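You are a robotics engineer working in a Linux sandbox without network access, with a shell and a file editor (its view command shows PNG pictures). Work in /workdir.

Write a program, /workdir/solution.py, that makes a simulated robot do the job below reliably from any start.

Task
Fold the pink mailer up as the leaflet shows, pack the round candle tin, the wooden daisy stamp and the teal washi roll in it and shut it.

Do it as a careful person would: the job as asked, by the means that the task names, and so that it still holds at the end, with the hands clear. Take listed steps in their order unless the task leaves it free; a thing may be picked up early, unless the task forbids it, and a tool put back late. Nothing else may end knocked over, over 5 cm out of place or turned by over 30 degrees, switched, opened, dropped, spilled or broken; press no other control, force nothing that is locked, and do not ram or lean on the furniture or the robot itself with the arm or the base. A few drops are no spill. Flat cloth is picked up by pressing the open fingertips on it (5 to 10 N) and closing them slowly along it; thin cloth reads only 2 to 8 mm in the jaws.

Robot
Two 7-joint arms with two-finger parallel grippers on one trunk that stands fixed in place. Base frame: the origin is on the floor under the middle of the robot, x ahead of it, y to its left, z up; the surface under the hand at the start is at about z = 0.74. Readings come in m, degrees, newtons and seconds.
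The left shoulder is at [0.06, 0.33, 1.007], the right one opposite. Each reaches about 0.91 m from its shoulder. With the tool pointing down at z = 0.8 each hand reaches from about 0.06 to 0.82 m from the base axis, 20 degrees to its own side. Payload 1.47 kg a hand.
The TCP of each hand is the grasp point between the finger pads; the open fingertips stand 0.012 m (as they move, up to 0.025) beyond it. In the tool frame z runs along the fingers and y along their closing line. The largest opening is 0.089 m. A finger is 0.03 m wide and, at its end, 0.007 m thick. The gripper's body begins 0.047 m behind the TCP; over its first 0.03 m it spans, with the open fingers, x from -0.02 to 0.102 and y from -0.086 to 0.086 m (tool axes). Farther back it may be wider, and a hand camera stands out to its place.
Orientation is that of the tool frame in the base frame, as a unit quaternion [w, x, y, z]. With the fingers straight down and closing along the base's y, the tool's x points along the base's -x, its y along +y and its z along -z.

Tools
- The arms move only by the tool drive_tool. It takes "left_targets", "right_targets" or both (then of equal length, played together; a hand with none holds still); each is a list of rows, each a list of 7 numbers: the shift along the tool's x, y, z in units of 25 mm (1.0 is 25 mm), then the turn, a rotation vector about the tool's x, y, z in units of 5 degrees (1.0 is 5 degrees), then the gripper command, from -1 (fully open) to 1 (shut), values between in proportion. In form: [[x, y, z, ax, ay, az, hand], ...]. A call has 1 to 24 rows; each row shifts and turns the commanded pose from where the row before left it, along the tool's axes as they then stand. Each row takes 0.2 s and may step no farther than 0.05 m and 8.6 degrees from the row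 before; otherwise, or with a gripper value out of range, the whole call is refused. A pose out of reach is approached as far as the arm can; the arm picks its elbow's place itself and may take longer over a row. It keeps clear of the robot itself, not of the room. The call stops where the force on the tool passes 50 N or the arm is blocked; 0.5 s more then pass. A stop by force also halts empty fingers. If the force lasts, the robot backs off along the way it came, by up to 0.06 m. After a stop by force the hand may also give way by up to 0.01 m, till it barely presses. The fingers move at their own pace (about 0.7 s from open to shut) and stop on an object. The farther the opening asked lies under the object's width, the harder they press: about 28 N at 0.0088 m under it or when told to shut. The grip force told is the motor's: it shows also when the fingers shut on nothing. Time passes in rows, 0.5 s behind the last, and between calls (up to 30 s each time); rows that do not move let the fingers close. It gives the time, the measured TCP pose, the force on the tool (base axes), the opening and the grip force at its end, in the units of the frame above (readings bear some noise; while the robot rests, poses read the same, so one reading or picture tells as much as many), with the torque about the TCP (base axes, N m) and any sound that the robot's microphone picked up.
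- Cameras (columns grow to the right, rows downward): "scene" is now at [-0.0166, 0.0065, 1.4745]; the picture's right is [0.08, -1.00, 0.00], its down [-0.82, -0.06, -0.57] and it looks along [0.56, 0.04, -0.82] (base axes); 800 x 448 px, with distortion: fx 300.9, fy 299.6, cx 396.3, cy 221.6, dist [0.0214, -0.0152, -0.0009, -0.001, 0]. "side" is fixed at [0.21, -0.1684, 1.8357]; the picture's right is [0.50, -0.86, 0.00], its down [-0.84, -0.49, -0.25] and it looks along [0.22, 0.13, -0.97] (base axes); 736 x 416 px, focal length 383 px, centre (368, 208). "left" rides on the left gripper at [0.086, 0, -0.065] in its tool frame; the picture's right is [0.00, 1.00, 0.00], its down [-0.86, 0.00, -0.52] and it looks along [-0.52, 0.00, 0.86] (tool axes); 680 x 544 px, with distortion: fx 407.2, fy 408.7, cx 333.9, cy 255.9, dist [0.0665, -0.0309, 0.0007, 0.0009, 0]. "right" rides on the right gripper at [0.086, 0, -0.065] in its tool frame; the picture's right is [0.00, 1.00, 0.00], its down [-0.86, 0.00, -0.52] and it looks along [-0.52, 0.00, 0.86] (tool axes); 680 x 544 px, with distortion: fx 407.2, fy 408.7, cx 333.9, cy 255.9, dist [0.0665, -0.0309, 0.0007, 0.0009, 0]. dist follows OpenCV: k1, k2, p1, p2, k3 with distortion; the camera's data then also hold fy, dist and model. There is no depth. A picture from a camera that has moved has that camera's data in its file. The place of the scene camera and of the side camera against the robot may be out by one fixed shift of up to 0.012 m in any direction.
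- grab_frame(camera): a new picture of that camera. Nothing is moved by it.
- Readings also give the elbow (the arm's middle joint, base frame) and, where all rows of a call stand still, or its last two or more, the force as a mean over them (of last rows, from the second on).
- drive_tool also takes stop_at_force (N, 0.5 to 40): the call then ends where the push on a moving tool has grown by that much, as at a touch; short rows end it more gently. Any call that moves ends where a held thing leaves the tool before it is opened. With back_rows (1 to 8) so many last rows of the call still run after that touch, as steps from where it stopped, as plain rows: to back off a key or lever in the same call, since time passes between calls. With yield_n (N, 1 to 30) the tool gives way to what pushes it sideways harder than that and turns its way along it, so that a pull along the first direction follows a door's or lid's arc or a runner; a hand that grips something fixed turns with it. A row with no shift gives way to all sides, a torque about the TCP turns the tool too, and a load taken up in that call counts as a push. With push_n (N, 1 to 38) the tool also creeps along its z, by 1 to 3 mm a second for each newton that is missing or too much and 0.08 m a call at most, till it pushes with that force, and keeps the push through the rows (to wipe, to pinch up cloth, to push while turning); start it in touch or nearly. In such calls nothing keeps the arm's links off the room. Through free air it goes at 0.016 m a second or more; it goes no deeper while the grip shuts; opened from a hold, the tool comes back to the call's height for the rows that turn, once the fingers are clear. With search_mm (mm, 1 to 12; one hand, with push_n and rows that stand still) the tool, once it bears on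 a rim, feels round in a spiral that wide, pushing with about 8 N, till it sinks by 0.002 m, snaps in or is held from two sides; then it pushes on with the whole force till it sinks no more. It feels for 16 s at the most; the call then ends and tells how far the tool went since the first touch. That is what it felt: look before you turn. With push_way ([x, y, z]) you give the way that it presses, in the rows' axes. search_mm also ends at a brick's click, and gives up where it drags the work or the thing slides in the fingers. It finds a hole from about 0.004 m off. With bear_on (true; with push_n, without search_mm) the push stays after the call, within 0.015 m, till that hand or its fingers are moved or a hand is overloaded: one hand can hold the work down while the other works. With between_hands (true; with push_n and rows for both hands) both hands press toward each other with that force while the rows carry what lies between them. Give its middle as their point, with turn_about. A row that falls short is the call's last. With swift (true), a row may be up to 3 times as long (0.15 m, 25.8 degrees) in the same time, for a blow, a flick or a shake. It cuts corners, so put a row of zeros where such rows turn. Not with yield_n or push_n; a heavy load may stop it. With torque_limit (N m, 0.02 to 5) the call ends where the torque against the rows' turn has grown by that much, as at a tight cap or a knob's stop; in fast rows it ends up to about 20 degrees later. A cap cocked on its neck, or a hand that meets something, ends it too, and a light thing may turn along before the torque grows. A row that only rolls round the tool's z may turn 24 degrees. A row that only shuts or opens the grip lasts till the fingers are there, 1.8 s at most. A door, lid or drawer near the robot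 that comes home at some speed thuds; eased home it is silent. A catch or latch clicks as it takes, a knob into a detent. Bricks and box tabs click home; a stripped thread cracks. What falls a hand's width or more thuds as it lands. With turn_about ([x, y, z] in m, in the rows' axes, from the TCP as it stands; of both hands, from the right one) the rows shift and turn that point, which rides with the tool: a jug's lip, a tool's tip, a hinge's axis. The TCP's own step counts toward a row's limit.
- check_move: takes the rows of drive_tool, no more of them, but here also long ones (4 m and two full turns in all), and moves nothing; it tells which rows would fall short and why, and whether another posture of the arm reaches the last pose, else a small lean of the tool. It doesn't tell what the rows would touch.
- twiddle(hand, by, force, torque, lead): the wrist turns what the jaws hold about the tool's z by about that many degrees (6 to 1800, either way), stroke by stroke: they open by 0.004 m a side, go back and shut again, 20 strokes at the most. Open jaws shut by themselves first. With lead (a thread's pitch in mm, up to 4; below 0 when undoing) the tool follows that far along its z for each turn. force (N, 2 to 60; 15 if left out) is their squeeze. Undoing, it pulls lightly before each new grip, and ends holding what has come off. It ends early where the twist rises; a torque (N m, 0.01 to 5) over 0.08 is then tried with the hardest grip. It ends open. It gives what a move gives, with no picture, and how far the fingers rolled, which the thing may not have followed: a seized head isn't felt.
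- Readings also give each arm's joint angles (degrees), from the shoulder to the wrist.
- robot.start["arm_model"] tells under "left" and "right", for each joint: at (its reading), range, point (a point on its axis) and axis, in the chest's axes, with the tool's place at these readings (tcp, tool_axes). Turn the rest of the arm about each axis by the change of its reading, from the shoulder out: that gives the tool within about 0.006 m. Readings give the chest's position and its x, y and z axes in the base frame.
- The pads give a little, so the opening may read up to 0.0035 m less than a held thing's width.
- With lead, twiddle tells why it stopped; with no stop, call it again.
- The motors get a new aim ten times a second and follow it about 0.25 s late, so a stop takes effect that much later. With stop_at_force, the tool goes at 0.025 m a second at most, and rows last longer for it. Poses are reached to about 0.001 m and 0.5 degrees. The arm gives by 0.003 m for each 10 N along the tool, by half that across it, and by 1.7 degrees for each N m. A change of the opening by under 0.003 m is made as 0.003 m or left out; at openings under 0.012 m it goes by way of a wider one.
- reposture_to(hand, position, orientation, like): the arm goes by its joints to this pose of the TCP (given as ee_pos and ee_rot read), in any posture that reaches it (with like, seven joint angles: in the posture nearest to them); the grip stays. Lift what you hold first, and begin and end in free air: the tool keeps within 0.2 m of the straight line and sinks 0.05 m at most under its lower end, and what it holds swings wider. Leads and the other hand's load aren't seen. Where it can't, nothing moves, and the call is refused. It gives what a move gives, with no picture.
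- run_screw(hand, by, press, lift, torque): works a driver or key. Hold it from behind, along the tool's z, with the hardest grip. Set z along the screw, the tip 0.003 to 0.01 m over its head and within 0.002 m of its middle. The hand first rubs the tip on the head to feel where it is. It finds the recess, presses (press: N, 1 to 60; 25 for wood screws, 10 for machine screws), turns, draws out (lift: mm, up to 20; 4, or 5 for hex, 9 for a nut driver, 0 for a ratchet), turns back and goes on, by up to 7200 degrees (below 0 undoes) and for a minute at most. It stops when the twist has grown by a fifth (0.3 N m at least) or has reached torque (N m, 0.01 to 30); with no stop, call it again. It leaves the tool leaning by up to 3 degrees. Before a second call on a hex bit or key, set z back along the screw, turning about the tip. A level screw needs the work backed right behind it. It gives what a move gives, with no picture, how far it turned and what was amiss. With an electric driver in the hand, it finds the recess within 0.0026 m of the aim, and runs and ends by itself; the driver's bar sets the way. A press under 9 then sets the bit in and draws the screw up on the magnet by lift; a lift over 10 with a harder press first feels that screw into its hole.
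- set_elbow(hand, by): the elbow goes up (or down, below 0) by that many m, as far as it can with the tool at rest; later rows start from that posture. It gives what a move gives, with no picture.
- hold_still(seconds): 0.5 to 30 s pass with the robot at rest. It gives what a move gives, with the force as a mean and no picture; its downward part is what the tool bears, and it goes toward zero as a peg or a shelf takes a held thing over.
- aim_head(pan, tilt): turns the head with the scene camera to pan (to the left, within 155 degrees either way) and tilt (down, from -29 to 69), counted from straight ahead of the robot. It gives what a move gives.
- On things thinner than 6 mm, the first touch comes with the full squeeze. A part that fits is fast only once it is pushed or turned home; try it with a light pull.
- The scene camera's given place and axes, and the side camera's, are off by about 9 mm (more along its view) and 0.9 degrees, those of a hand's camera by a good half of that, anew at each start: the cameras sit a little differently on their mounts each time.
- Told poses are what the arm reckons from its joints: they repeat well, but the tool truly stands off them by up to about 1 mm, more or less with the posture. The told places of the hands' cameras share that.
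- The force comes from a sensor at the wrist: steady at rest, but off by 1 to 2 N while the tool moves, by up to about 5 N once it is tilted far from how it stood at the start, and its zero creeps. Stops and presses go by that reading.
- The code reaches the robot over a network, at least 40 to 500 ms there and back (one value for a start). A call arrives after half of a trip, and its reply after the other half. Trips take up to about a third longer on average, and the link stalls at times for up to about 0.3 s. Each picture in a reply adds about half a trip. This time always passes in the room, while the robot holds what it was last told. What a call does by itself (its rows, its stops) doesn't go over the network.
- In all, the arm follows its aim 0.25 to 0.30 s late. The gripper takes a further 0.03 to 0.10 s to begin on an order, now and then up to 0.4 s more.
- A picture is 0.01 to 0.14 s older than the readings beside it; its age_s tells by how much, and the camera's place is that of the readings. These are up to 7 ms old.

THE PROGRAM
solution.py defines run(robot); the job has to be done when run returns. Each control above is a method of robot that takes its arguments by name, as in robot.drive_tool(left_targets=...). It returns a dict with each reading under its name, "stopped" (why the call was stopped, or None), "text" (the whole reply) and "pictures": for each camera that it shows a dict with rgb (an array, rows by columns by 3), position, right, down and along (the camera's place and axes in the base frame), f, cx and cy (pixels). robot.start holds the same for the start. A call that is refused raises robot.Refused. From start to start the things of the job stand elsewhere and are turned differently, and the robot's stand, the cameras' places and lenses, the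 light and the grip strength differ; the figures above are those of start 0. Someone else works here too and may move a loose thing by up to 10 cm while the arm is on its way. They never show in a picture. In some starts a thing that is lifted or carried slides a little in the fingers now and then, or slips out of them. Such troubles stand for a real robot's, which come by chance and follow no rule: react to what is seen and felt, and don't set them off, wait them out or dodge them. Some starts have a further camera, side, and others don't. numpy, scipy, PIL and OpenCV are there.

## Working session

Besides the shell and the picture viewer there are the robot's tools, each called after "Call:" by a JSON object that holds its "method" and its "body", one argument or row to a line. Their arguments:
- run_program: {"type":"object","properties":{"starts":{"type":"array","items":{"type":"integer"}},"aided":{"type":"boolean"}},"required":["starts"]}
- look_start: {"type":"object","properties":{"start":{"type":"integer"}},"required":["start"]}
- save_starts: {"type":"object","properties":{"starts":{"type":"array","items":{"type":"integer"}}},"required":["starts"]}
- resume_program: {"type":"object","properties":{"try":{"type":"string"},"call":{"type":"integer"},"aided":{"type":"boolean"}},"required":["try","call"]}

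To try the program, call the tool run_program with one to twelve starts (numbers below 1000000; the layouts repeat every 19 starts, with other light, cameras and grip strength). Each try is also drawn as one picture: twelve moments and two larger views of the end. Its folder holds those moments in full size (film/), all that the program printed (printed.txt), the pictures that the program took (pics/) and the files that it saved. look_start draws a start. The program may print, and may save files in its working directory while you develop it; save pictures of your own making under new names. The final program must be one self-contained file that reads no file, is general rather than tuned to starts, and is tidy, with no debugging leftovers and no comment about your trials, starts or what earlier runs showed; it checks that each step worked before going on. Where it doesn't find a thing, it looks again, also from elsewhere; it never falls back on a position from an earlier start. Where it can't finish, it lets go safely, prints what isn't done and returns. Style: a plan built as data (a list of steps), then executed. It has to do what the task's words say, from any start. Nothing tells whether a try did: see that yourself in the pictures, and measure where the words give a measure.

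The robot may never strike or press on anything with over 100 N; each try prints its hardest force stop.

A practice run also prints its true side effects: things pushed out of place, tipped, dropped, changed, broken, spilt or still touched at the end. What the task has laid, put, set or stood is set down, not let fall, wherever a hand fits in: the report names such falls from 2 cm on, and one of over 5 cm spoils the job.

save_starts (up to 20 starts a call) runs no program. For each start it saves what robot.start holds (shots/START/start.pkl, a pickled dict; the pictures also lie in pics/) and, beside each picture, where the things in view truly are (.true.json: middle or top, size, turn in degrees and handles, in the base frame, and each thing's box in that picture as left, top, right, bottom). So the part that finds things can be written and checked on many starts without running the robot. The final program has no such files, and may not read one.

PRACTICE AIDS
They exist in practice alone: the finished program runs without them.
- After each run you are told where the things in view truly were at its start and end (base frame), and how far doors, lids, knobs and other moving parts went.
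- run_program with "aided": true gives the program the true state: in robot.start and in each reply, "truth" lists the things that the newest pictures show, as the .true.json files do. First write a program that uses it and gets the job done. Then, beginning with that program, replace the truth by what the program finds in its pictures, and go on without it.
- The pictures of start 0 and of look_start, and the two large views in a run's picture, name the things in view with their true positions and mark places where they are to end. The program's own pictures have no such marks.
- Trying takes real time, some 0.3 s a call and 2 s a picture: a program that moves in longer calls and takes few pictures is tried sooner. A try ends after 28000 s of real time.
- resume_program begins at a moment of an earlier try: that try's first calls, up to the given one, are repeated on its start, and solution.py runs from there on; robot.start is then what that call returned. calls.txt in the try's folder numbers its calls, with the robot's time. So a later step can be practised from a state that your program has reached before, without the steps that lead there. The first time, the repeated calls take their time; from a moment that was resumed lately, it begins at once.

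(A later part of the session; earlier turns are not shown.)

```bash
cd /workdir; ls; cat src/a_core.py
```

```text
__pycache__
dev
pics
runs
shots
solution.py
src
start0
v
import re
from collections import namedtuple

import cv2
import numpy as np
from scipy.spatial.transform import Rotation

# Lengths are in mm, angles in degrees, forces in N.
HAND = {1: 'right', -1: 'left'}
TABLE = 740.0
CARD = 2.9
UP = np.array([0.0, 0.0, 1.0])

Way = namedtuple('Way', 'p R gap')


class Trouble(Exception):
    """A step did not go as it should."""


# ---------------------------------------------------------------- geometry

def cos(angle):
    return np.cos(np.radians(angle))


def sin(angle):
    return np.sin(np.radians(angle))


def wrap(angle):
    return (angle + 180.0) % 360.0 - 180.0


def unit(v):
    return np.asarray(v, float) / np.linalg.norm(v)


def turn(axis, angle):
    return Rotation.from_rotvec(unit(axis) * np.radians(angle)).as_matrix()


def turn_between(Ra, Rb):
    """Rotation vector from Ra to Rb, in the axes of Ra."""
    return np.degrees(Rotation.from_matrix(Ra.T @ Rb).as_rotvec())


def span(first, last, step):
    return np.linspace(first, last, int(np.ceil(abs(last - first) / step)) + 1)


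def tool_axes(facing, lean=(0, 0)):
    """Fingers down, hand camera toward the bearing 'facing', wrist leaning toward +x and +y."""
    R = turn(UP, facing) @ np.diag([1.0, -1.0, -1.0])
    tilt = np.hypot(*lean)
    return turn([-lean[1], lean[0], 0], tilt) @ R if tilt > 1e-9 else R


def facing_and_lean(R):
    back = -R[:, 2]
    level = np.hypot(back[0], back[1])
    lean = back[:2] / max(level, 1e-9) * np.degrees(np.arctan2(level, back[2]))
    upright = tool_axes(0, lean).T @ R
    return -np.degrees(np.arctan2(upright[1, 0], upright[0, 0])), lean


def finger_reach(gap):
    """How far the fingertips stand beyond the TCP."""
    return np.interp(gap, [0, 10, 22, 44, 67, 89], [24.4, 25.1, 25.3, 23.9, 19.5, 12.7])


def tip_extent(R, direction, gap=0.0):
    """How far the outline of the fingertips reaches from their middle in a direction."""
    return 15.0 * abs(R[:, 0] @ direction) + (6.5 + gap / 2) * abs(R[:, 1] @ direction)


class Frame:
    """A frame on the table top; with side = -1 its x axis is mirrored."""

    def __init__(self, x, y, yaw, side=1):
        self.x, self.y, self.yaw, self.side = x, y, yaw, side
        self.origin = np.array([x, y, TABLE])
        self.axes = turn(UP, yaw) @ np.diag([side, 1.0, 1.0])

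    def mirrored(self, side):
        return Frame(self.x, self.y, self.yaw, side)

    def world(self, point):
        return self.origin + np.asarray(point, float) @ self.axes.T

    def local(self, point):
        return (np.asarray(point, float) - self.origin) @ self.axes

    def way(self, point, facing=0, lean=(0, 0), gap=0.0, on=(0, 0, 0)):
        """The pose that puts the spot 'on' (tool axes, from the middle of the fingertips) at point."""
        R = tool_axes(facing, lean)
        tcp = np.asarray(point, float) - R @ (np.asarray(on, float) + [0, 0, finger_reach(gap)])
        return Way(self.world(tcp), self.axes @ R @ np.diag([1.0, self.side, 1.0]), gap)


def shifted(way, by, gap=None):
    return Way(way.p + by, way.R, way.gap if gap is None else gap)


def tip_of(way):
    return way.p + way.R[:, 2] * finger_reach(way.gap)


# ---------------------------------------------------------------- arms

class Arm:
    """Kinematics and give of one arm."""
    REST = np.array([30.0, 15, 0, 100, 0, 70, 20])
    JOINT_STIFFNESS = np.array([450.0, 1200, 2000, 720, 700, 1500, 1e5]) * 1000

    def __init__(self, start, hand):
        model = start['arm_model'][hand]
        chest, axes = np.array(start['chest position']), np.array(start['chest axes'])
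        self.at = np.array(model['at'])
        self.low, self.high = np.array(model['range']).T
        self.points = (np.array(model['point']) @ axes + chest) * 1000
        self.axes = np.array([unit(a) for a in np.array(model['axis']) @ axes])
        self.tcp = (np.array(model['tcp']) @ axes + chest) * 1000
        u, _, v = np.linalg.svd((np.array(model['tool_axes']) @ axes).T)
        self.R = u @ v

    def forward(self, joints):
        turns = Rotation.from_rotvec(self.axes * np.radians(joints - self.at)[:, None]).as_matrix()
        R, t = np.eye(3), np.zeros(3)
        points, axes = np.empty((7, 3)), np.empty((7, 3))
        for i in range(7):
            points[i], axes[i] = R @ self.points[i] + t, R @ self.axes[i]
            R = R @ turns[i]
            t = points[i] - R @ self.points[i]
        return R @ self.tcp + t, R @ self.R, points, axes

    def solve(self, way, roll):
        """Joint angles for a pose, near the resting posture with the wrist rolled so, and the miss."""
        rest = np.r_[self.REST[:6], roll]
        joints = rest.copy()
        for i in range(50):
            p, R, points, axes = self.forward(joints)
            miss = np.r_[way.p - p, 300 * np.radians(R @ turn_between(R, way.R))]
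            J = np.vstack([np.cross(axes, p - points).T, 300 * axes.T])
            inverse = J.T @ np.linalg.inv(J @ J.T + 100 * np.eye(6))
            step = inverse @ miss
            if i < 40:
                pull = 0.3 * np.radians(rest - joints) * [1, 1, 1, 0.3, 0.5, 0.3, 0.1]
                step += pull - inverse @ (J @ pull)
            step *= min(1.0, 0.35 / max(np.abs(step).max(), 1e-9))
            joints = np.clip(joints + np.degrees(step), self.low + 1, self.high - 1)
        return joints, np.linalg.norm(miss)

    def give(self, joints):
        """mm that the fingertips yield for each N on them."""
        p, R, points, axes = self.forward(joints)
        J = np.cross(axes, p + 24 * R[:, 2] - points).T
        return J / self.JOINT_STIFFNESS @ J.T + R * [0.18, 0.18, 0.3] @ R.T


class Rig:
    """The robot, driven by poses; hands are named by their side, 1 right and -1 left."""

    def __init__(self, robot):
        self.robot, self.last = robot, robot.start
        self.arm = {side: Arm(robot.start, hand) for side, hand in HAND.items()}
        self.aim = {side: self.pose(side) for side in HAND}
        self.zero = {side: np.zeros(3) for side in HAND}
        self.heard = ''

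    def reading(self, side, name):
        return np.array(self.last[HAND[side] + '_' + name])

    def pose(self, side):
        w, x, y, z = self.reading(side, 'ee_rot')
        R = Rotation.from_quat([x, y, z, w]).as_matrix()
        return Way(self.reading(side, 'ee_pos') * 1000, R, self.opening(side))

    def opening(self, side):
        return float(self.reading(side, 'finger_gap')) * 1000

    def joints(self, side):
        return self.reading(side, 'joint angles')

    def force(self, side):
        return self.reading(side, 'wrist_force') - self.zero[side]

    def give(self, side):
        return self.arm[side].give(self.joints(side))

    def settle(self, side):
        """In free air: take the measured pose as the aim, and the force reading as zero."""
        self.aim[side] = self.pose(side)._replace(gap=self.aim[side].gap)
        self.zero[side] = self.reading(side, 'wrist_force')

    def rows_for(self, ways, step, swing):
        """Rows of drive_tool from the aims through the poses, and for each row the pose that it makes for."""
        rows, bound_for, aim = {side: [] for side in ways}, [], dict(self.aim)
        for k in range(max(len(path) for path in ways.values())):
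            legs = {side: (aim[side], path[min(k, len(path) - 1)]) for side, path in ways.items()}
            count = max(max(np.linalg.norm(b.p - a.p) / step, np.linalg.norm(turn_between(a.R, b.R)) / swing)
                        for a, b in legs.values())
            count = max(1, int(np.ceil(count - 1e-6)))
            bound_for += [k] * count
            for side, (a, b) in legs.items():
                spin, R = turn_between(a.R, b.R) / count, a.R
                grip = np.clip(1 - 2 * b.gap / 88.7, -1, 1)
                for _ in range(count):
                    rows[side].append([float(v) for v in (*(R.T @ (b.p - a.p) / count / 25), *(spin / 5), grip)])
                    R = R @ Rotation.from_rotvec(np.radians(spin)).as_matrix()
                aim[side] = b
        return rows, bound_for

    def drive(self, ways, step=40.0, swing=8.0, carrying=False, **options):
        """Play the poses of one or both hands, at most step mm and swing degrees a row."""
        rows, bound_for = self.rows_for(ways, step, swing)
        for first in range(0, len(bound_for), 24):
            targets = {HAND[side] + '_targets': r[first:first + 24] for side, r in rows.items()}
            self.last = self.robot.drive_tool(**targets, **options)
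            self.heard += self.last['text']
            why = self.last['stopped'] or ('out of reach' if 'out of reach' in self.last['text'] else None)
            if why:
                for side in ways:
                    self.aim[side] = self.pose(side)._replace(gap=self.aim[side].gap)
                row = re.search(r'row (\d+)', why)
                if carrying or 'left the tool' not in why:
                    raise Trouble('a move fell short: ' + why)
                k = bound_for[min(first + int(row[1]), len(bound_for)) - 1] if row else bound_for[first]
                return self.drive({side: path[min(k, len(path) - 1):] for side, path in ways.items()}, step, swing)
        for side, path in ways.items():
            self.aim[side] = path[-1]

    def move(self, side, *path, **options):
        self.drive({side: list(path)}, **options)

    def nudge(self, side, by, gap=None, **options):
        self.move(side, shifted(self.aim[side], np.asarray(by, float), gap), **options)

    def glide(self, side, goal, parts=4):
        """Poses on the way to goal that roll the wrist the way that keeps it inside its range."""
        ends = []
        for way in (self.aim[side], goal):
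            facing, lean = facing_and_lean(way.R)
            ends.append(np.r_[way.p, side * (wrap(side * facing - 30) + 30), lean])
        between = [ends[0] + (ends[1] - ends[0]) * t for t in np.linspace(0, 1, parts + 1)[1:]]
        return [Way(v[:3], tool_axes(v[3], v[4:]), goal.gap) for v in between]

    def travel(self, goals, height=150.0):
        """Through free air: up to a height of the TCP over the table, across, and down to the goals."""
        paths = {}
        for side, goal in goals.items():
            self.settle(side)
            start = self.aim[side]
            self.aim[side] = shifted(start, UP * max(0.0, TABLE + height - start.p[2]))
            over = shifted(goal, UP * max(0.0, TABLE + height - goal.p[2]))
            paths[side] = [self.aim[side], *self.glide(side, over), goal]
            self.aim[side] = start
        self.drive(paths)
        for side in goals:
            self.settle(side)

    def unwind(self, side, goal):
        """Go to goal by the joints, into the resting posture."""
        facing, _ = facing_and_lean(goal.R)
        joints, _ = self.arm[side].solve(goal, 20 - (wrap(side * facing - 30) + 30))
        x, y, z, w = Rotation.from_matrix(goal.R).as_quat()
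        self.last = self.robot.reposture_to(hand=HAND[side], position=(goal.p / 1000).tolist(),
                                            orientation=[float(w), float(x), float(y), float(z)],
                                            like=joints.tolist())
        self.settle(side)

    def press(self, side, spot, force):
        """From just above, bear on a spot so that the fingers feel this force."""
        self.move(side, shifted(spot, 5 * UP), step=10)
        self.settle(side)
        self.move(side, shifted(spot, -self.give(side) @ force * 0.9), step=4)
        self.nudge(side, -self.give(side) @ (force - self.force(side)), step=3)
        if abs(self.force(side)[2] - force[2]) > 0.4 * force[2]:
            raise Trouble('the holding hand does not bear as it should')

    def insist(self, side, way, first, most):
        """Press down to a pose against a load of first to most N, making up for the give of the arm."""
        give = self.give(side) @ UP
        self.move(side, shifted(way, -first * give), step=5)
        for _ in range(2):
            more = min((self.pose(side).p - way.p)[2] / give[2], most - self.force(side)[2])
            if more < 2.5:
                return
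            self.nudge(side, -more * give, step=3)

    def dwell(self, seconds):
        self.last = self.robot.hold_still(seconds=seconds)

    def ease(self, side, rise=25.0):
        """Take the load off a pressing hand and lift it."""
        free = self.pose(side)._replace(gap=self.aim[side].gap)
        self.move(side, free, step=6)
        self.move(side, shifted(free, rise * UP), step=12)
        self.settle(side)
```

```bash
cd /workdir; cat src/b_model.py; cat src/c_fold.py; cat src/dbg.py; cat dev/m.sh; cat dev/clr.py
```

```text
# ---------------------------------------------------------------- the mailer
# Its frame: origin in the middle of the floor panel, y toward the lid, z up from the table.

HALF_LENGTH, HALF_WIDTH, WALL, LID_END = 98.3, 56.5, 57.9, 224.0
EAR_HINGE, WING_HINGE = 95.0, 86.8

Panel = namedtuple('Panel', 'parent outward hinge outline')


def bow(centre, radius, first, last):
    return [(centre[0] + radius * cos(a), centre[1] + radius * sin(a)) for a in span(first, last, 18)]


def both_sides(half):
    return half + [(-x, y) for x, y in reversed(half)]


def blank():
    """Each panel as it lies in the flat blank, with the crease that joins it to its parent."""
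    lid_hinge = HALF_WIDTH + WALL
    panels = {
        'floor': Panel(None, None, None, both_sides([(HALF_LENGTH, -HALF_WIDTH), (HALF_LENGTH, HALF_WIDTH)])),
        'front': Panel('floor', (0, -1), HALF_WIDTH,
                       both_sides([*bow((0, -114), 10, 80, 0), (EAR_HINGE, -114), (EAR_HINGE, -HALF_WIDTH)])),
        'back': Panel('floor', (0, 1), HALF_WIDTH, both_sides([(EAR_HINGE, HALF_WIDTH), (EAR_HINGE, lid_hinge)])),
        'lid': Panel('back', (0, 1), lid_hinge, both_sides([(WING_HINGE, lid_hinge), (WING_HINGE, LID_END)])),
        'tuck': Panel('lid', (0, 1), LID_END, both_sides([(82.5, LID_END), *bow((62.5, 255), 20, 0, 90)])),
    }
    ear = [(EAR_HINGE, 59), (146, 59), (146, 97), (122, 110), (EAR_HINGE, 111)]
    for side in (1, -1):
        parts = {
            ('ear', side, -1): ('front', EAR_HINGE, [(x, -y) for x, y in ear]),
            ('ear', side, 1): ('back', EAR_HINGE, ear),
            ('outer', side): ('floor', HALF_LENGTH,
                              [(HALF_LENGTH, -HALF_WIDTH), (156.3, -HALF_WIDTH), (156.3, HALF_WIDTH), (HALF_LENGTH, HALF_WIDTH)]),
            ('top', side): (('outer', side), 156.3, [(156.3, -53), (163.2, -53), (163.2, 53), (156.3, 53)]),
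            ('inner', side): (('top', side), 163.2, [(163.2, -52), (218, -50), (218, 50), (163.2, 52)]),
            ('wing', side): ('lid', WING_HINGE, [*bow((WING_HINGE, 166), 49, -90, 0), (135.8, 200), (WING_HINGE, 217)]),
        }
        for name, (parent, hinge, outline) in parts.items():
            panels[name] = Panel(parent, (side, 0), hinge, [(side * x, y) for x, y in outline])
    return panels


PANELS = blank()


def placements(angles):
    """For each panel the turn and shift that take it from the flat blank to its folded place."""
    placed = {'floor': (np.eye(3), np.zeros(3))}
    for name, panel in PANELS.items():
        if panel.parent:
            outward = np.array([*panel.outward, 0.0])
            pivot = outward * panel.hinge + CARD / 2 * UP
            fold = turn(np.cross(outward, UP), angles.get(name, 0.0))
            R, t = placed[panel.parent]
            placed[name] = (R @ fold, t + R @ (pivot - fold @ pivot))
    return placed

# ---------------------------------------------------------------- folding



def aside(job, side):
    return job.box.mirrored(side).way((230, 0, 190))


def hold(job, side, spot, facing, lean, force, height=150.0):
    """Bear on the card with shut fingers; spot, facing, lean and force as for the right hand."""
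    frame = job.box.mirrored(side)
    rise = CARD + tip_extent(tool_axes(facing, lean), UP)
    way = frame.way((*spot, rise), facing, lean)
    job.rig.travel({side: shifted(way, 30 * UP)}, height)
    job.rig.press(side, way, frame.axes @ np.array(force, float))


def let_go(job, side):
    job.rig.ease(side)
    job.rig.travel({side: aside(job, side)})


def touch_table(rig, side, way):
    """Feel for the table under a pose whose fingertips are at its level; returns how much higher it is."""
    rig.move(side, shifted(way, 6 * UP), step=12)
    rig.settle(side)
    rig.move(side, shifted(way, -rig.give(side) @ (5 * UP)), step=3)
    found = rig.pose(side).p[2] - way.p[2]
    if found > 1.9:
        raise Trouble('the fingers came down on something')
    return found if rig.force(side)[2] > 1.5 else 0.0


def shove(job, goal, corners):
    """Slide the flat blank to goal, caged by fingers in two opposite inner corners of its outline."""
    rig, start = job.rig, job.box
    swing = wrap(goal.yaw - start.yaw)

    def cage(t, slack, z):
        box = Frame(start.x + t * (goal.x - start.x), start.y + t * (goal.y - start.y), start.yaw + t * swing)
        ways = {}
        for side, (corner, normals) in corners.items():
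            R = tool_axes(-90 * side)
            normals = np.array(normals, float)
            clear = [tip_extent(R, box.axes @ [*n, 0]) + slack for n in normals]
            tip = box.world([*(corner + np.linalg.solve(normals, clear)), z[side]])
            ways[side] = Way(tip + finger_reach(0) * UP, R, 0.0)
        return ways

    level = {side: 0.0 for side in HAND}
    landing = cage(0, 7, level)
    rig.travel({side: shifted(way, 25 * UP) for side, way in landing.items()})
    level = {side: touch_table(rig, side, way) + 0.6 for side, way in landing.items()}
    count = max(np.hypot(goal.x - start.x, goal.y - start.y) / 12, abs(swing) / 3, 1)
    path = [cage(0, 7, level), *(cage(t, 0.8, level) for t in span(0, 1, 1 / count))]
    rig.drive({side: [ways[side] for ways in path] for side in HAND}, step=14)
    show(job, 'shoved')
    away = cage(1, 7, level)
    rig.drive({side: [away[side], shifted(away[side], 30 * UP)] for side in HAND}, step=15)


def prise(job, side, edge, normal, outward, length, push, facing):
    """Start a flap that lies flat on its way up, by the friction of a fingertip pressed against its edge."""
    rig, frame = job.rig, job.box.mirrored(side)
    edge, normal, outward = (np.array([*v, 0.0]) for v in (edge, normal, outward))
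    on = (-15 * np.sign(tool_axes(facing)[:, 0] @ normal), 0, 0)

    def at(point, lean=1.0):
        return frame.way(point, facing, lean * normal[:2], on=on)

    rig.travel({side: at(edge + 8 * normal + 25 * UP)})
    edge = edge + (touch_table(rig, side, at(edge + 8 * normal)) + 0.4) * UP
    give = frame.axes.T @ rig.give(side) @ frame.axes

    def arc(angle, lean=1.0):
        R = turn(np.cross(outward, UP), angle)
        return at(edge + length * (R @ outward - outward) - give @ R @ (push * normal), lean)

    for _ in range(4):
        rig.move(side, at(edge + 7 * normal + UP), at(edge + 5 * normal), at(edge), arc(0), step=3)
        found = (frame.local(rig.pose(side).p) - frame.local(at(edge).p)) @ normal
        print('   prise', r1(edge), r1(found), r1(rig.force(side) @ frame.axes))
        edge = edge + found * normal
        rig.move(side, *map(arc, span(0, 800 / length, 200 / length)))
        show(job, 'prised')
        if rig.force(side) @ frame.axes @ normal > 0.45 * push:
            return arc
        rig.move(side, at(edge + 9 * normal + 14 * UP), step=8)
    raise Trouble('the flap does not come up')


def front_wall(job, side):
    rig, frame = job.rig, job.box.mirrored(side)
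    hold(job, -side, (5, 16), 0, (30, 5), (0, -3, 28))

    def at(y, z, lean):
        return frame.way((55, y, z), 90, (0, lean), on=(15, 0, 0))

    def arc(angle):
        return at(-HALF_WIDTH - 48 * cos(angle) - 1.5 * sin(angle), 1.5 + 48 * sin(angle) - 1.5 * cos(angle), -25)

    rig.travel({side: at(-130, 20, -25)})
    rig.move(side, at(-125, -17, -25), at(-104, -17, -25), *map(arc, span(-10, 105, 11)), step=12)
    for _ in range(2):
        rig.move(side, at(-30, 46, -15), at(-12, 42, -5), at(3, 32, 0), step=10)
        rig.insist(side, at(8, 21, 0), 12, 17)
        show(job, 'over')
        rig.move(side, at(-5, 40, 0), at(-35, 45, -25), at(-60, 49, -25), step=15)
    rig.move(side, at(-90, 50, -25), step=15)
    show(job, 'front')
    rig.travel({side: aside(job, side)})
    let_go(job, -side)


def swung(frame, way, pivot, axis, angle):
    """A pose turned about a line of the frame."""
    R = turn(frame.axes @ axis * frame.side, angle)
    pivot = frame.world(pivot)
    return Way(pivot + R @ (way.p - pivot), R @ way.R, way.gap)


def crease_back(job, side, goal):
    rig, frame = job.rig, job.box.mirrored(side)
    hold(job, -side, (55, 78), 0, (30, 0), (0, 0, 22))
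    grip = frame.way((55, -HALF_WIDTH, 30))
    rig.travel({side: shifted(grip, 45 * UP, 36)})
    rig.move(side, shifted(grip, 0, 36), step=15)
    rig.move(side, grip)
    show(job, 'pinched %.1f' % rig.opening(side))

    def raised(angle):
        return swung(frame, grip, (0, HALF_WIDTH, 1.5), (1, 0, 0), -angle)

    rig.move(side, *map(raised, span(0, 50, 4)))
    show(job, 'up')
    rig.move(side, *map(raised, span(50, 20, 5)))
    let_go(job, -side)
    rig.move(side, *map(raised, span(20, 1, 4)))
    placed = goal.mirrored(side).way((55, -HALF_WIDTH, 30))
    rig.move(side, shifted(placed, UP), placed, step=12)
    show(job, 'placed')
    rig.nudge(side, 0, 30)
    rig.travel({side: aside(job, side)})


def back_wall(job, side):
    rig, frame = job.rig, job.box.mirrored(side)
    hold(job, -side, (-30, -13), 270, (0, -20), (0, 2, 28))
    show(job, 'held'); job.look(); frame = job.box.mirrored(side)

    def at(angle, radius, x, lean):
        point = (x, HALF_WIDTH + radius * cos(angle) + 1.5 * sin(angle), 1.5 + radius * sin(angle) - 1.5 * cos(angle))
        return frame.way(point, 90, lean, on=(-15, 0, 0))

    rig.travel({side: frame.way((110, 228, 50), 90, (40, 8), on=(-15, 0, 0))})
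    rig.move(side, at(10, 165, 91, (40, 8)), *(at(a, 145, 91, (40, 8)) for a in span(12, 50, 7)),
             *(at(a, 140, 88, (40, 8)) for a in span(57, 85, 7)), at(92, 125, 80, (38, 18)),
             at(95, 95, 65, (30, 22)), at(97, 70, 50, (25, 24)), at(100, 52, 42, (20, 25)), step=15)
    show(job, 'B100')
    give = rig.give(side) @ frame.axes
    for _ in range(2):
        rig.move(side, *(shifted(at(a, 52, 36, (8, 25)), -give @ [0, 5, up]) for a, up in ((115, 2), (130, 6), (145, 10))), step=8)
        rig.insist(side, at(160, 52, 36, (8, 25)), 20, 26)
        show(job, 'Bover')
        rig.dwell(3)
        rig.move(side, *(at(a, 50, 38, (10, 27)) for a in span(150, 100, 10)), step=10)
    rig.move(side, at(95, 50, 55, (28, 25)), at(75, 55, 75, (42, 22)), step=10)
    show(job, 'released')
    rig.move(side, *(frame.way(p, 90, (45, 15)) for p in ((95, 118, 35), (180, 125, 50))))
    rig.travel({side: aside(job, side)})
    let_go(job, -side)


def ear_way(frame, end, angle, radius=34.0):
    """The shut fingers against the outer face of an ear that stands at this angle."""
    late = np.clip((angle - 30) / 110, 0, 1)
    lean = (40 - 15 * late, -22 * late * end)
    along = np.array([cos(angle), -end * sin(angle), 0])
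    normal = np.array([sin(angle), end * cos(angle), 0])
    rise = 18 + tip_extent(tool_axes(180, lean), UP)
    hinge = np.array([EAR_HINGE, end * (HALF_WIDTH + 2), rise])
    return frame.way(hinge + radius * along + (CARD / 2 + tip_extent(tool_axes(180, lean), normal)) * normal, 180, lean)


def ear(job, side, end):
    rig, frame = job.rig, job.box.mirrored(side)
    first = ear_way(frame, end, 15)
    behind = shifted(first, frame.axes @ [-5, 62 * end, 0])
    rig.travel({side: shifted(behind, frame.axes @ [30, 0, 30])})
    rig.move(side, behind, first, *(ear_way(frame, end, a) for a in span(30, 176, 15)), step=12)
    show(job, 'e over')
    rig.move(side, *(ear_way(frame, end, a, 30) for a in span(165, 50, 15)), step=12)
    rig.nudge(side, frame.axes @ [40, 0, 40])
    show(job, 'back')


def side_wall(job, side):
    rig, frame = job.rig, job.box.mirrored(side)
    arc = prise(job, side, (218, 0), (1, 0), (1, 0), 62, 5, 180)
    rig.move(side, *map(arc, span(16, 60, 4))); fine(job, side, 'top')

    def wedge(angle, radius, lean, facing=180):
        return frame.way((HALF_LENGTH + radius * cos(angle), 0, radius * sin(angle)), facing, (lean, 0), on=(15 if facing == 180 else 0, 0, 0))

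    rig.move(side, wedge(33, 120, 1), wedge(18, 138, 12), wedge(5.5, 126, 18), step=12); fine(job, side, 'set')
    rig.move(side, wedge(6, 116, 20), wedge(10, 106, 32), wedge(16, 92, 45), wedge(26, 78, 45),
             *(wedge(a, 76, 45) for a in span(35, 80, 9)), wedge(76, 76, 45, 90), step=12); show(job, 'rolled')

    def over(angle, lean, back=0.0, gap=30, radius=19):
        point = (HALF_LENGTH + back + radius * cos(angle) + 4 * sin(angle), 0, 59.5 + radius * sin(angle) - 4 * cos(angle))
        return frame.way(point, 90, (lean, -8), gap, on=(0, -gap / 2 - 3.2, 0))

    def around(x, z, lean, gap=30):
        return frame.way((x, 0, z), 90, (lean, -8), gap, on=(0, gap / 2, 0))

    rig.move(side, *(over(70, 45, 0, g) for g in (6, 12, 18, 24, 30)), *(over(a, 45) for a in span(85, 160, 15)), step=5); show(job, 160)
    for a, back in ((162, 4), (175, 5), (190, 5), (205, 5), (215, 5)):
        rig.move(side, over(a, 45 if a < 200 else 35, back), step=5); show(job, a)
    for p in ((102, 35, 22), (101, 31, 12), (100, 24, 0)):
        rig.move(side, around(*p), step=5, swing=5)
        show(job, f'{p} {rig.opening(side):.1f}')
    rig.move(side, *(around(100, 24, 0, g) for g in (26, 22, 18, 14)))
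    show(job, f'{rig.opening(side):.1f}')
    rig.move(side, around(95, 24, 0, 0))
    show(job, f'{rig.opening(side):.1f}')
    rig.nudge(side, 0, 26); show(job, 'open')
    rig.nudge(side, 60 * UP); grab(rig, HAND[side]); show(job, 'up')
np.set_printoptions(suppress=True,linewidth=200)
SH={'front wall':'F','back wall':'B','left front ear':'eLF','right front ear':'eRF','left back ear':'eLB','right back ear':'eRB','left outer wall':'oL','right outer wall':'oR','left wall top':'tL','right wall top':'tR','left inner wall':'iL','right inner wall':'iR','lid':'lid','left lid wing':'wL','right lid wing':'wR','tuck flap':'tuck'}
def r1(v): return np.round(v,1).tolist()
def r0(v): return np.round(v).astype(int).tolist()
_ri=Rig.__init__
def _init(s,robot):
    if 'arm_model' not in robot.start:
        for k in ('arm_model','chest position','chest axes'): robot.start.setdefault(k,ST10[k])
    _ri(s,robot)
Rig.__init__=_init
def grab(rig,c):
    r=rig.robot.grab_frame(camera=c)
    if 'truth' in r: rig.last['truth']=r['truth']
    return r
def true_box(rig):
    m=[t for t in rig.last.get('truth',[]) if t['name']=='pink mailer']
    if not m: return None
    return Frame(m[0]['centre'][0]*1000,m[0]['centre'][1]*1000,m[0]['yaw'])
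def true_angles(rig): return {SH.get(t['name'][12:]):t['now'] for t in rig.last.get('truth',[]) if 'moves' in t}
def show(job,label):
    rig=job.rig; T=true_angles(rig); B=job.box.mirrored(1)
    m=[t for t in rig.last.get('truth',[]) if t['name']=='pink mailer']
    box=(r0(B.local(np.array(m[0]['centre'])*1000)),r1(wrap(m[0]['yaw']-B.yaw)),m[0]['tilt']) if m else ''
    S=job.__dict__.setdefault('seen',{}); ch=[k for k in SH.values() if k in T and abs(T[k]-S.get(k,0))>1.5]; S.update({k:T[k] for k in ch})
    if box==S.get('box'): box=''
    else: S['box']=box
    print(label,'|',' '.join(f"{k}={T[k]:.0f}" for k in ch),'|',box,
      *[f"{n}{r0(B.local(tip_of(rig.pose(s))))}{r0(rig.force(s)@B.axes)}" for n,s in (('L',-1),('R',1)) if rig.pose(s).p[2]<TABLE+190])
def qs(rig): print('   q',r0(rig.joints(-1)),r0(rig.joints(1)))
def hand_balls(gap):
    e=finger_reach(gap); g=gap/2; B=[]
    for sg in (-1,1):
        B+=[(x,sg*(g+5),s-e,8) for x in (-8,8) for s in (8,22,36)]
        B+=[(0,sg*(g+15),52-e,14),(0,sg*(38+0.39*gap),45+0.2*gap,15)]
        B+=[(0,sg*24,s,30) for s in (76,105)]+[(0,sg*10,140,38)]
    B+=[(-40,0,104,22),(92,0,83,20),(62,0,108,8),(0,0,180,42),(0,0,225,48)]
    return np.array(B,float)
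def balls(A,q,gap):
    p,R,P,X=A.forward(q); H=hand_balls(gap)
    C=[np.c_[p+(H[:,:3]*[1,1,-1])@R.T,H[:,3]]]
    C.append([[*(P[5]+k*30*X[5]),50] for k in (-1,1)])
    C.append([[*(P[5]+(P[3]-P[5])*t),55] for t in np.linspace(0.15,1,7)])
    C.append([[*(P[3]+(P[1]-P[3])*t),65] for t in np.linspace(0.2,1,5)])
    return np.vstack(C)
_drive=Rig.drive
def _d2(s,ways,*a,**kw):
    n=len(s.heard); _drive(s,ways,*a,**kw)
    for l in s.heard[n:].split('\n'):
        if l.strip() and not l.startswith(('left_','right_','chest','head','time')): print('   >>',l[:160])
    a,c=[balls(s.arm[h],s.joints(h),s.opening(h)) for h in HAND]
    D=np.linalg.norm(a[:,None,:3]-c[None,:,:3],axis=2)-a[:,None,3]-c[None,:,3]
    if D.min()<15: print('   NEAR',round(D.min()),r0(np.unravel_index(D.argmin(),D.shape)))
    for h in ways:
        A=s.arm[h]; q=s.joints(h); m=np.minimum(q-A.low,A.high-q)
        if m.min()<4: print('   LIMIT',HAND[h],r0(q))
Rig.drive=_d2
class Job:
    def __init__(s,robot):
        s.rig=Rig(robot); s.box=true_box(s.rig)
        if s.box is None: s.look()
    def look(s,cam='scene'):
        grab(s.rig,cam); s.box=true_box(s.rig) or s.box
class Count:
    def __init__(s,robot,n=0): s._r=robot; s.n=n; s.start=robot.start; s.Refused=robot.Refused
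    def __getattr__(s,k):
        f=getattr(s._r,k)
        def g(**kw): s.n+=1; return f(**kw)
        return g
_show=show
def show(job,label): _show(job,f"#{getattr(job.rig.robot,'n','')} {label}")
def guarded(f):
    def run(robot):
        try: f(robot)
        except Trouble as e: print('TROUBLE',str(e)[:170])
    return run
def fine(job,side,label=''):
    rig=job.rig; T=true_angles(rig); B=job.box.mirrored(side); s='R' if side>0 else 'L'
    print(label,r1([T.get(k+s,np.nan) for k in 'oti']),r1(B.local(tip_of(rig.pose(side)))),r1(rig.force(side)@B.axes))
#!/bin/bash
cd /workdir; cat dev/st10.py src/a_core.py src/b_*.py src/dbg.py src/c_*.py - > solution.py; python -m py_compile solution.py
import sys
for f in ('dev/st10.py','src/a_core.py','src/b_model.py','src/dbg.py'): exec(open('/workdir/'+f).read())
def hand_pts(gap):
    e=finger_reach(gap); g=gap/2; P=[]; N=[]
    def add(n,xs,ys,ss):
        for x in xs:
            for y in ys:
                for s in ss: P.append((x,y,e-s)); N.append(n)
    for sg in (-1,1):
        add('tip',(-15,0,15),(sg*g,sg*(g+6.5)),(0,5,10))
        add('fing',(-15,0,15),(sg*g,sg*(g+13)),(18,27,36,45))
        for t in (.25,.5,.75,1): add('link',(-15,0,15),(sg*((g+13)*(1-t)+t*(52+0.39*gap)),),(45+t*(20+0.1*gap),))
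        add('link',(-15,15),(sg*(52+0.3*gap),),(80,95))
    add('body',(-27,0,27),(-52,-26,0,26,52),(74,90,105)); add('body',(-38,0,38),(-52,0,52),(125,145,165,190))
    add('block',(-57,),(-20,0,20),(110,128,147))
    for a in range(0,360,45):
        add('cam',(92+20*cos(a),),(-20,0,20),(107+20*sin(a),)); add('l6',(48*cos(a),),(48*sin(a),),(220,260))
    return np.array(P),N
def clearance(way,angles,frame,skip=(),lim=8):
    P,N=hand_pts(way.gap); P=frame.local(way.p+P@way.R.T); out={}
    i=P[:,2].argmin()
    if N[i] not in('tip','fing') and P[i,2]<30: out['table']=(N[i],round(P[i,2]))
    for name,(R,t) in placements(angles).items():
        if name in skip: continue
        Q=(P-t)@R; poly=np.array(PANELS[name].outline,np.float32)
        d2=np.array([max(0,-cv2.pointPolygonTest(poly,(float(q[0]),float(q[1])),True)) for q in Q])
        h=Q[:,2]-CARD/2; d=np.hypot(d2,h)-CARD/2; i=d.argmin(); ins=(d2==0)&(np.abs(h)<25)
        cross=ins.any() and h[ins].min()<0<h[ins].max()
        if cross: out[name]=('CROSS',round(min(-h[ins].min(),h[ins].max())))
        elif d[i]<lim: out[name]=(N[i],round(d[i]))
    return out
def hh(w1,w2):
    a=w1.p+hand_pts(w1.gap)[0]@w1.R.T; b=w2.p+hand_pts(w2.gap)[0]@w2.R.T
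    return round(np.linalg.norm(a[:,None]-b[None],axis=2).min())
```

```bash
cd /workdir; cat solution.py | tail -30; ls runs/057_start10 runs/057_start10/pics | head -40; tail -20 runs/057_start10/printed.txt; ls dev shots/10 shots/10/pics
```

```text
        return frame.way((x, 0, z), 90, (lean, -8), gap, on=(0, gap / 2, 0))

    rig.move(side, *(over(70, 45, 0, g) for g in (6, 12, 18, 24, 30)), *(over(a, 45) for a in span(85, 160, 15)), step=5); show(job, 160)
    for a, back in ((162, 4), (175, 5), (190, 5), (205, 5), (215, 5)):
        rig.move(side, over(a, 45 if a < 200 else 35, back), step=5); show(job, a)
    for p in ((102, 35, 22), (101, 31, 12), (100, 24, 0)):
        rig.move(side, around(*p), step=5, swing=5)
        show(job, f'{p} {rig.opening(side):.1f}')
    rig.move(side, *(around(100, 24, 0, g) for g in (26, 22, 18, 14)))
    show(job, f'{rig.opening(side):.1f}')
    rig.move(side, around(95, 24, 0, 0))
    show(job, f'{rig.opening(side):.1f}')
    rig.nudge(side, 0, 26); show(job, 'open')
    rig.nudge(side, 60 * UP); grab(rig, HAND[side]); show(job, 'up')
@guarded
def run(robot):
    job=Job(Count(robot,114)); rig=job.rig; side=1; frame=job.box.mirrored(1); rig.aim[1]=rig.aim[1]._replace(gap=30)
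    def around(x, z, lean, gap=30):
        return frame.way((x, 0, z), 90, (lean, -8), gap, on=(0, gap / 2, 0))
    for g in (24,20,16,12,0):
        rig.move(side, around(100 if g else 95, 24, 0, g)); fine(job,1,f'{g} {rig.opening(1):.1f}')
    show(job,'')
    rig.nudge(1,0,26); fine(job,1,'open')
    rig.nudge(1,50*UP)
    top=frame.way((95,0,61),90,(0,-3))
    rig.move(1,shifted(top,12*UP))
    for f in (0,10,20,30):
        rig.move(1,shifted(top,-f*rig.give(1)@UP),step=3); fine(job,1,f); show(job,'')
    rig.dwell(3)
    rig.move(1,shifted(top,20*UP)); fine(job,1,'off'); show(job,'')
runs/057_start10:
calls.txt
film
film.png
printed.txt
solution.py
   >> right joints allow a turn about the tool's z of: [190.0, -200.0]
open [89.7, 73.1, 105.9] [95.4, -1.3, 24.2] [-0.0, -0.4, -0.1]
   >> right joints allow a turn about the tool's z of: [190.0, -200.0]
   >> right joints allow a turn about the tool's z of: [190.0, -200.0]
   >> right joints allow a turn about the tool's z of: [190.0, -200.0]
   >> heard: click, click
0 [89.5, 80.7, 98.5] [95.2, 0.2, 61.5] [-0.0, -0.9, 2.7]
#123  | tR=81 iR=98 |  L[-42, -2, 8][-1, 0, 28] R[95, 0, 62][0, -1, 3]
   >> right joints allow a turn about the tool's z of: [190.0, -200.0]
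10 [89.6, 80.7, 98.5] [95.0, 0.3, 61.3] [-1.0, -0.5, 11.0]
#124  | F=88 B=88 |  L[-42, -2, 8][-1, 0, 28] R[95, 0, 61][-1, 0, 11]
   >> right joints allow a turn about the tool's z of: [190.0, -200.0]
20 [89.5, 85.3, 94.0] [94.9, 0.3, 61.2] [-2.7, -0.3, 20.1]
#125  | tR=85 iR=94 |  L[-42, -2, 8][-1, 0, 28] R[95, 0, 61][-3, 0, 20]
   >> right joints allow a turn about the tool's z of: [190.0, -200.0]
30 [89.5, 90.2, 89.5] [94.9, 0.3, 60.7] [-3.2, 0.2, 27.9]
#126  | tR=90 iR=90 |  L[-42, -2, 8][-1, 1, 27] R[95, 0, 61][-3, 0, 28]
   >> right joints allow a turn about the tool's z of: [190.0, -200.0]
off [89.5, 92.0, 87.3] [95.7, -0.4, 79.7] [-0.1, -0.2, 0.4]
#128  | tR=92 iR=87 |  L[-42, -2, 8][-1, 0, 28] R[96, 0, 80][0, 0, 0]
dev:
cam.py
clr.py
fitc.py
k1.py
kin.py
lib0.py
lib1.py
m.sh
mk.sh
mont.py
ov.py
r1.py
r2.py
r3.py
st1.py
st10.py

shots/10:
pics
start.pkl

shots/10/pics:
000_left.json
000_left.png
000_left.true.json
000_right.json
000_right.png
000_right.true.json
000_scene.json
000_scene.png
000_scene.true.json
000_side.json
000_side.png
000_side.true.jsonls: cannot access 'runs/057_start10/pics': No such file or directory
```

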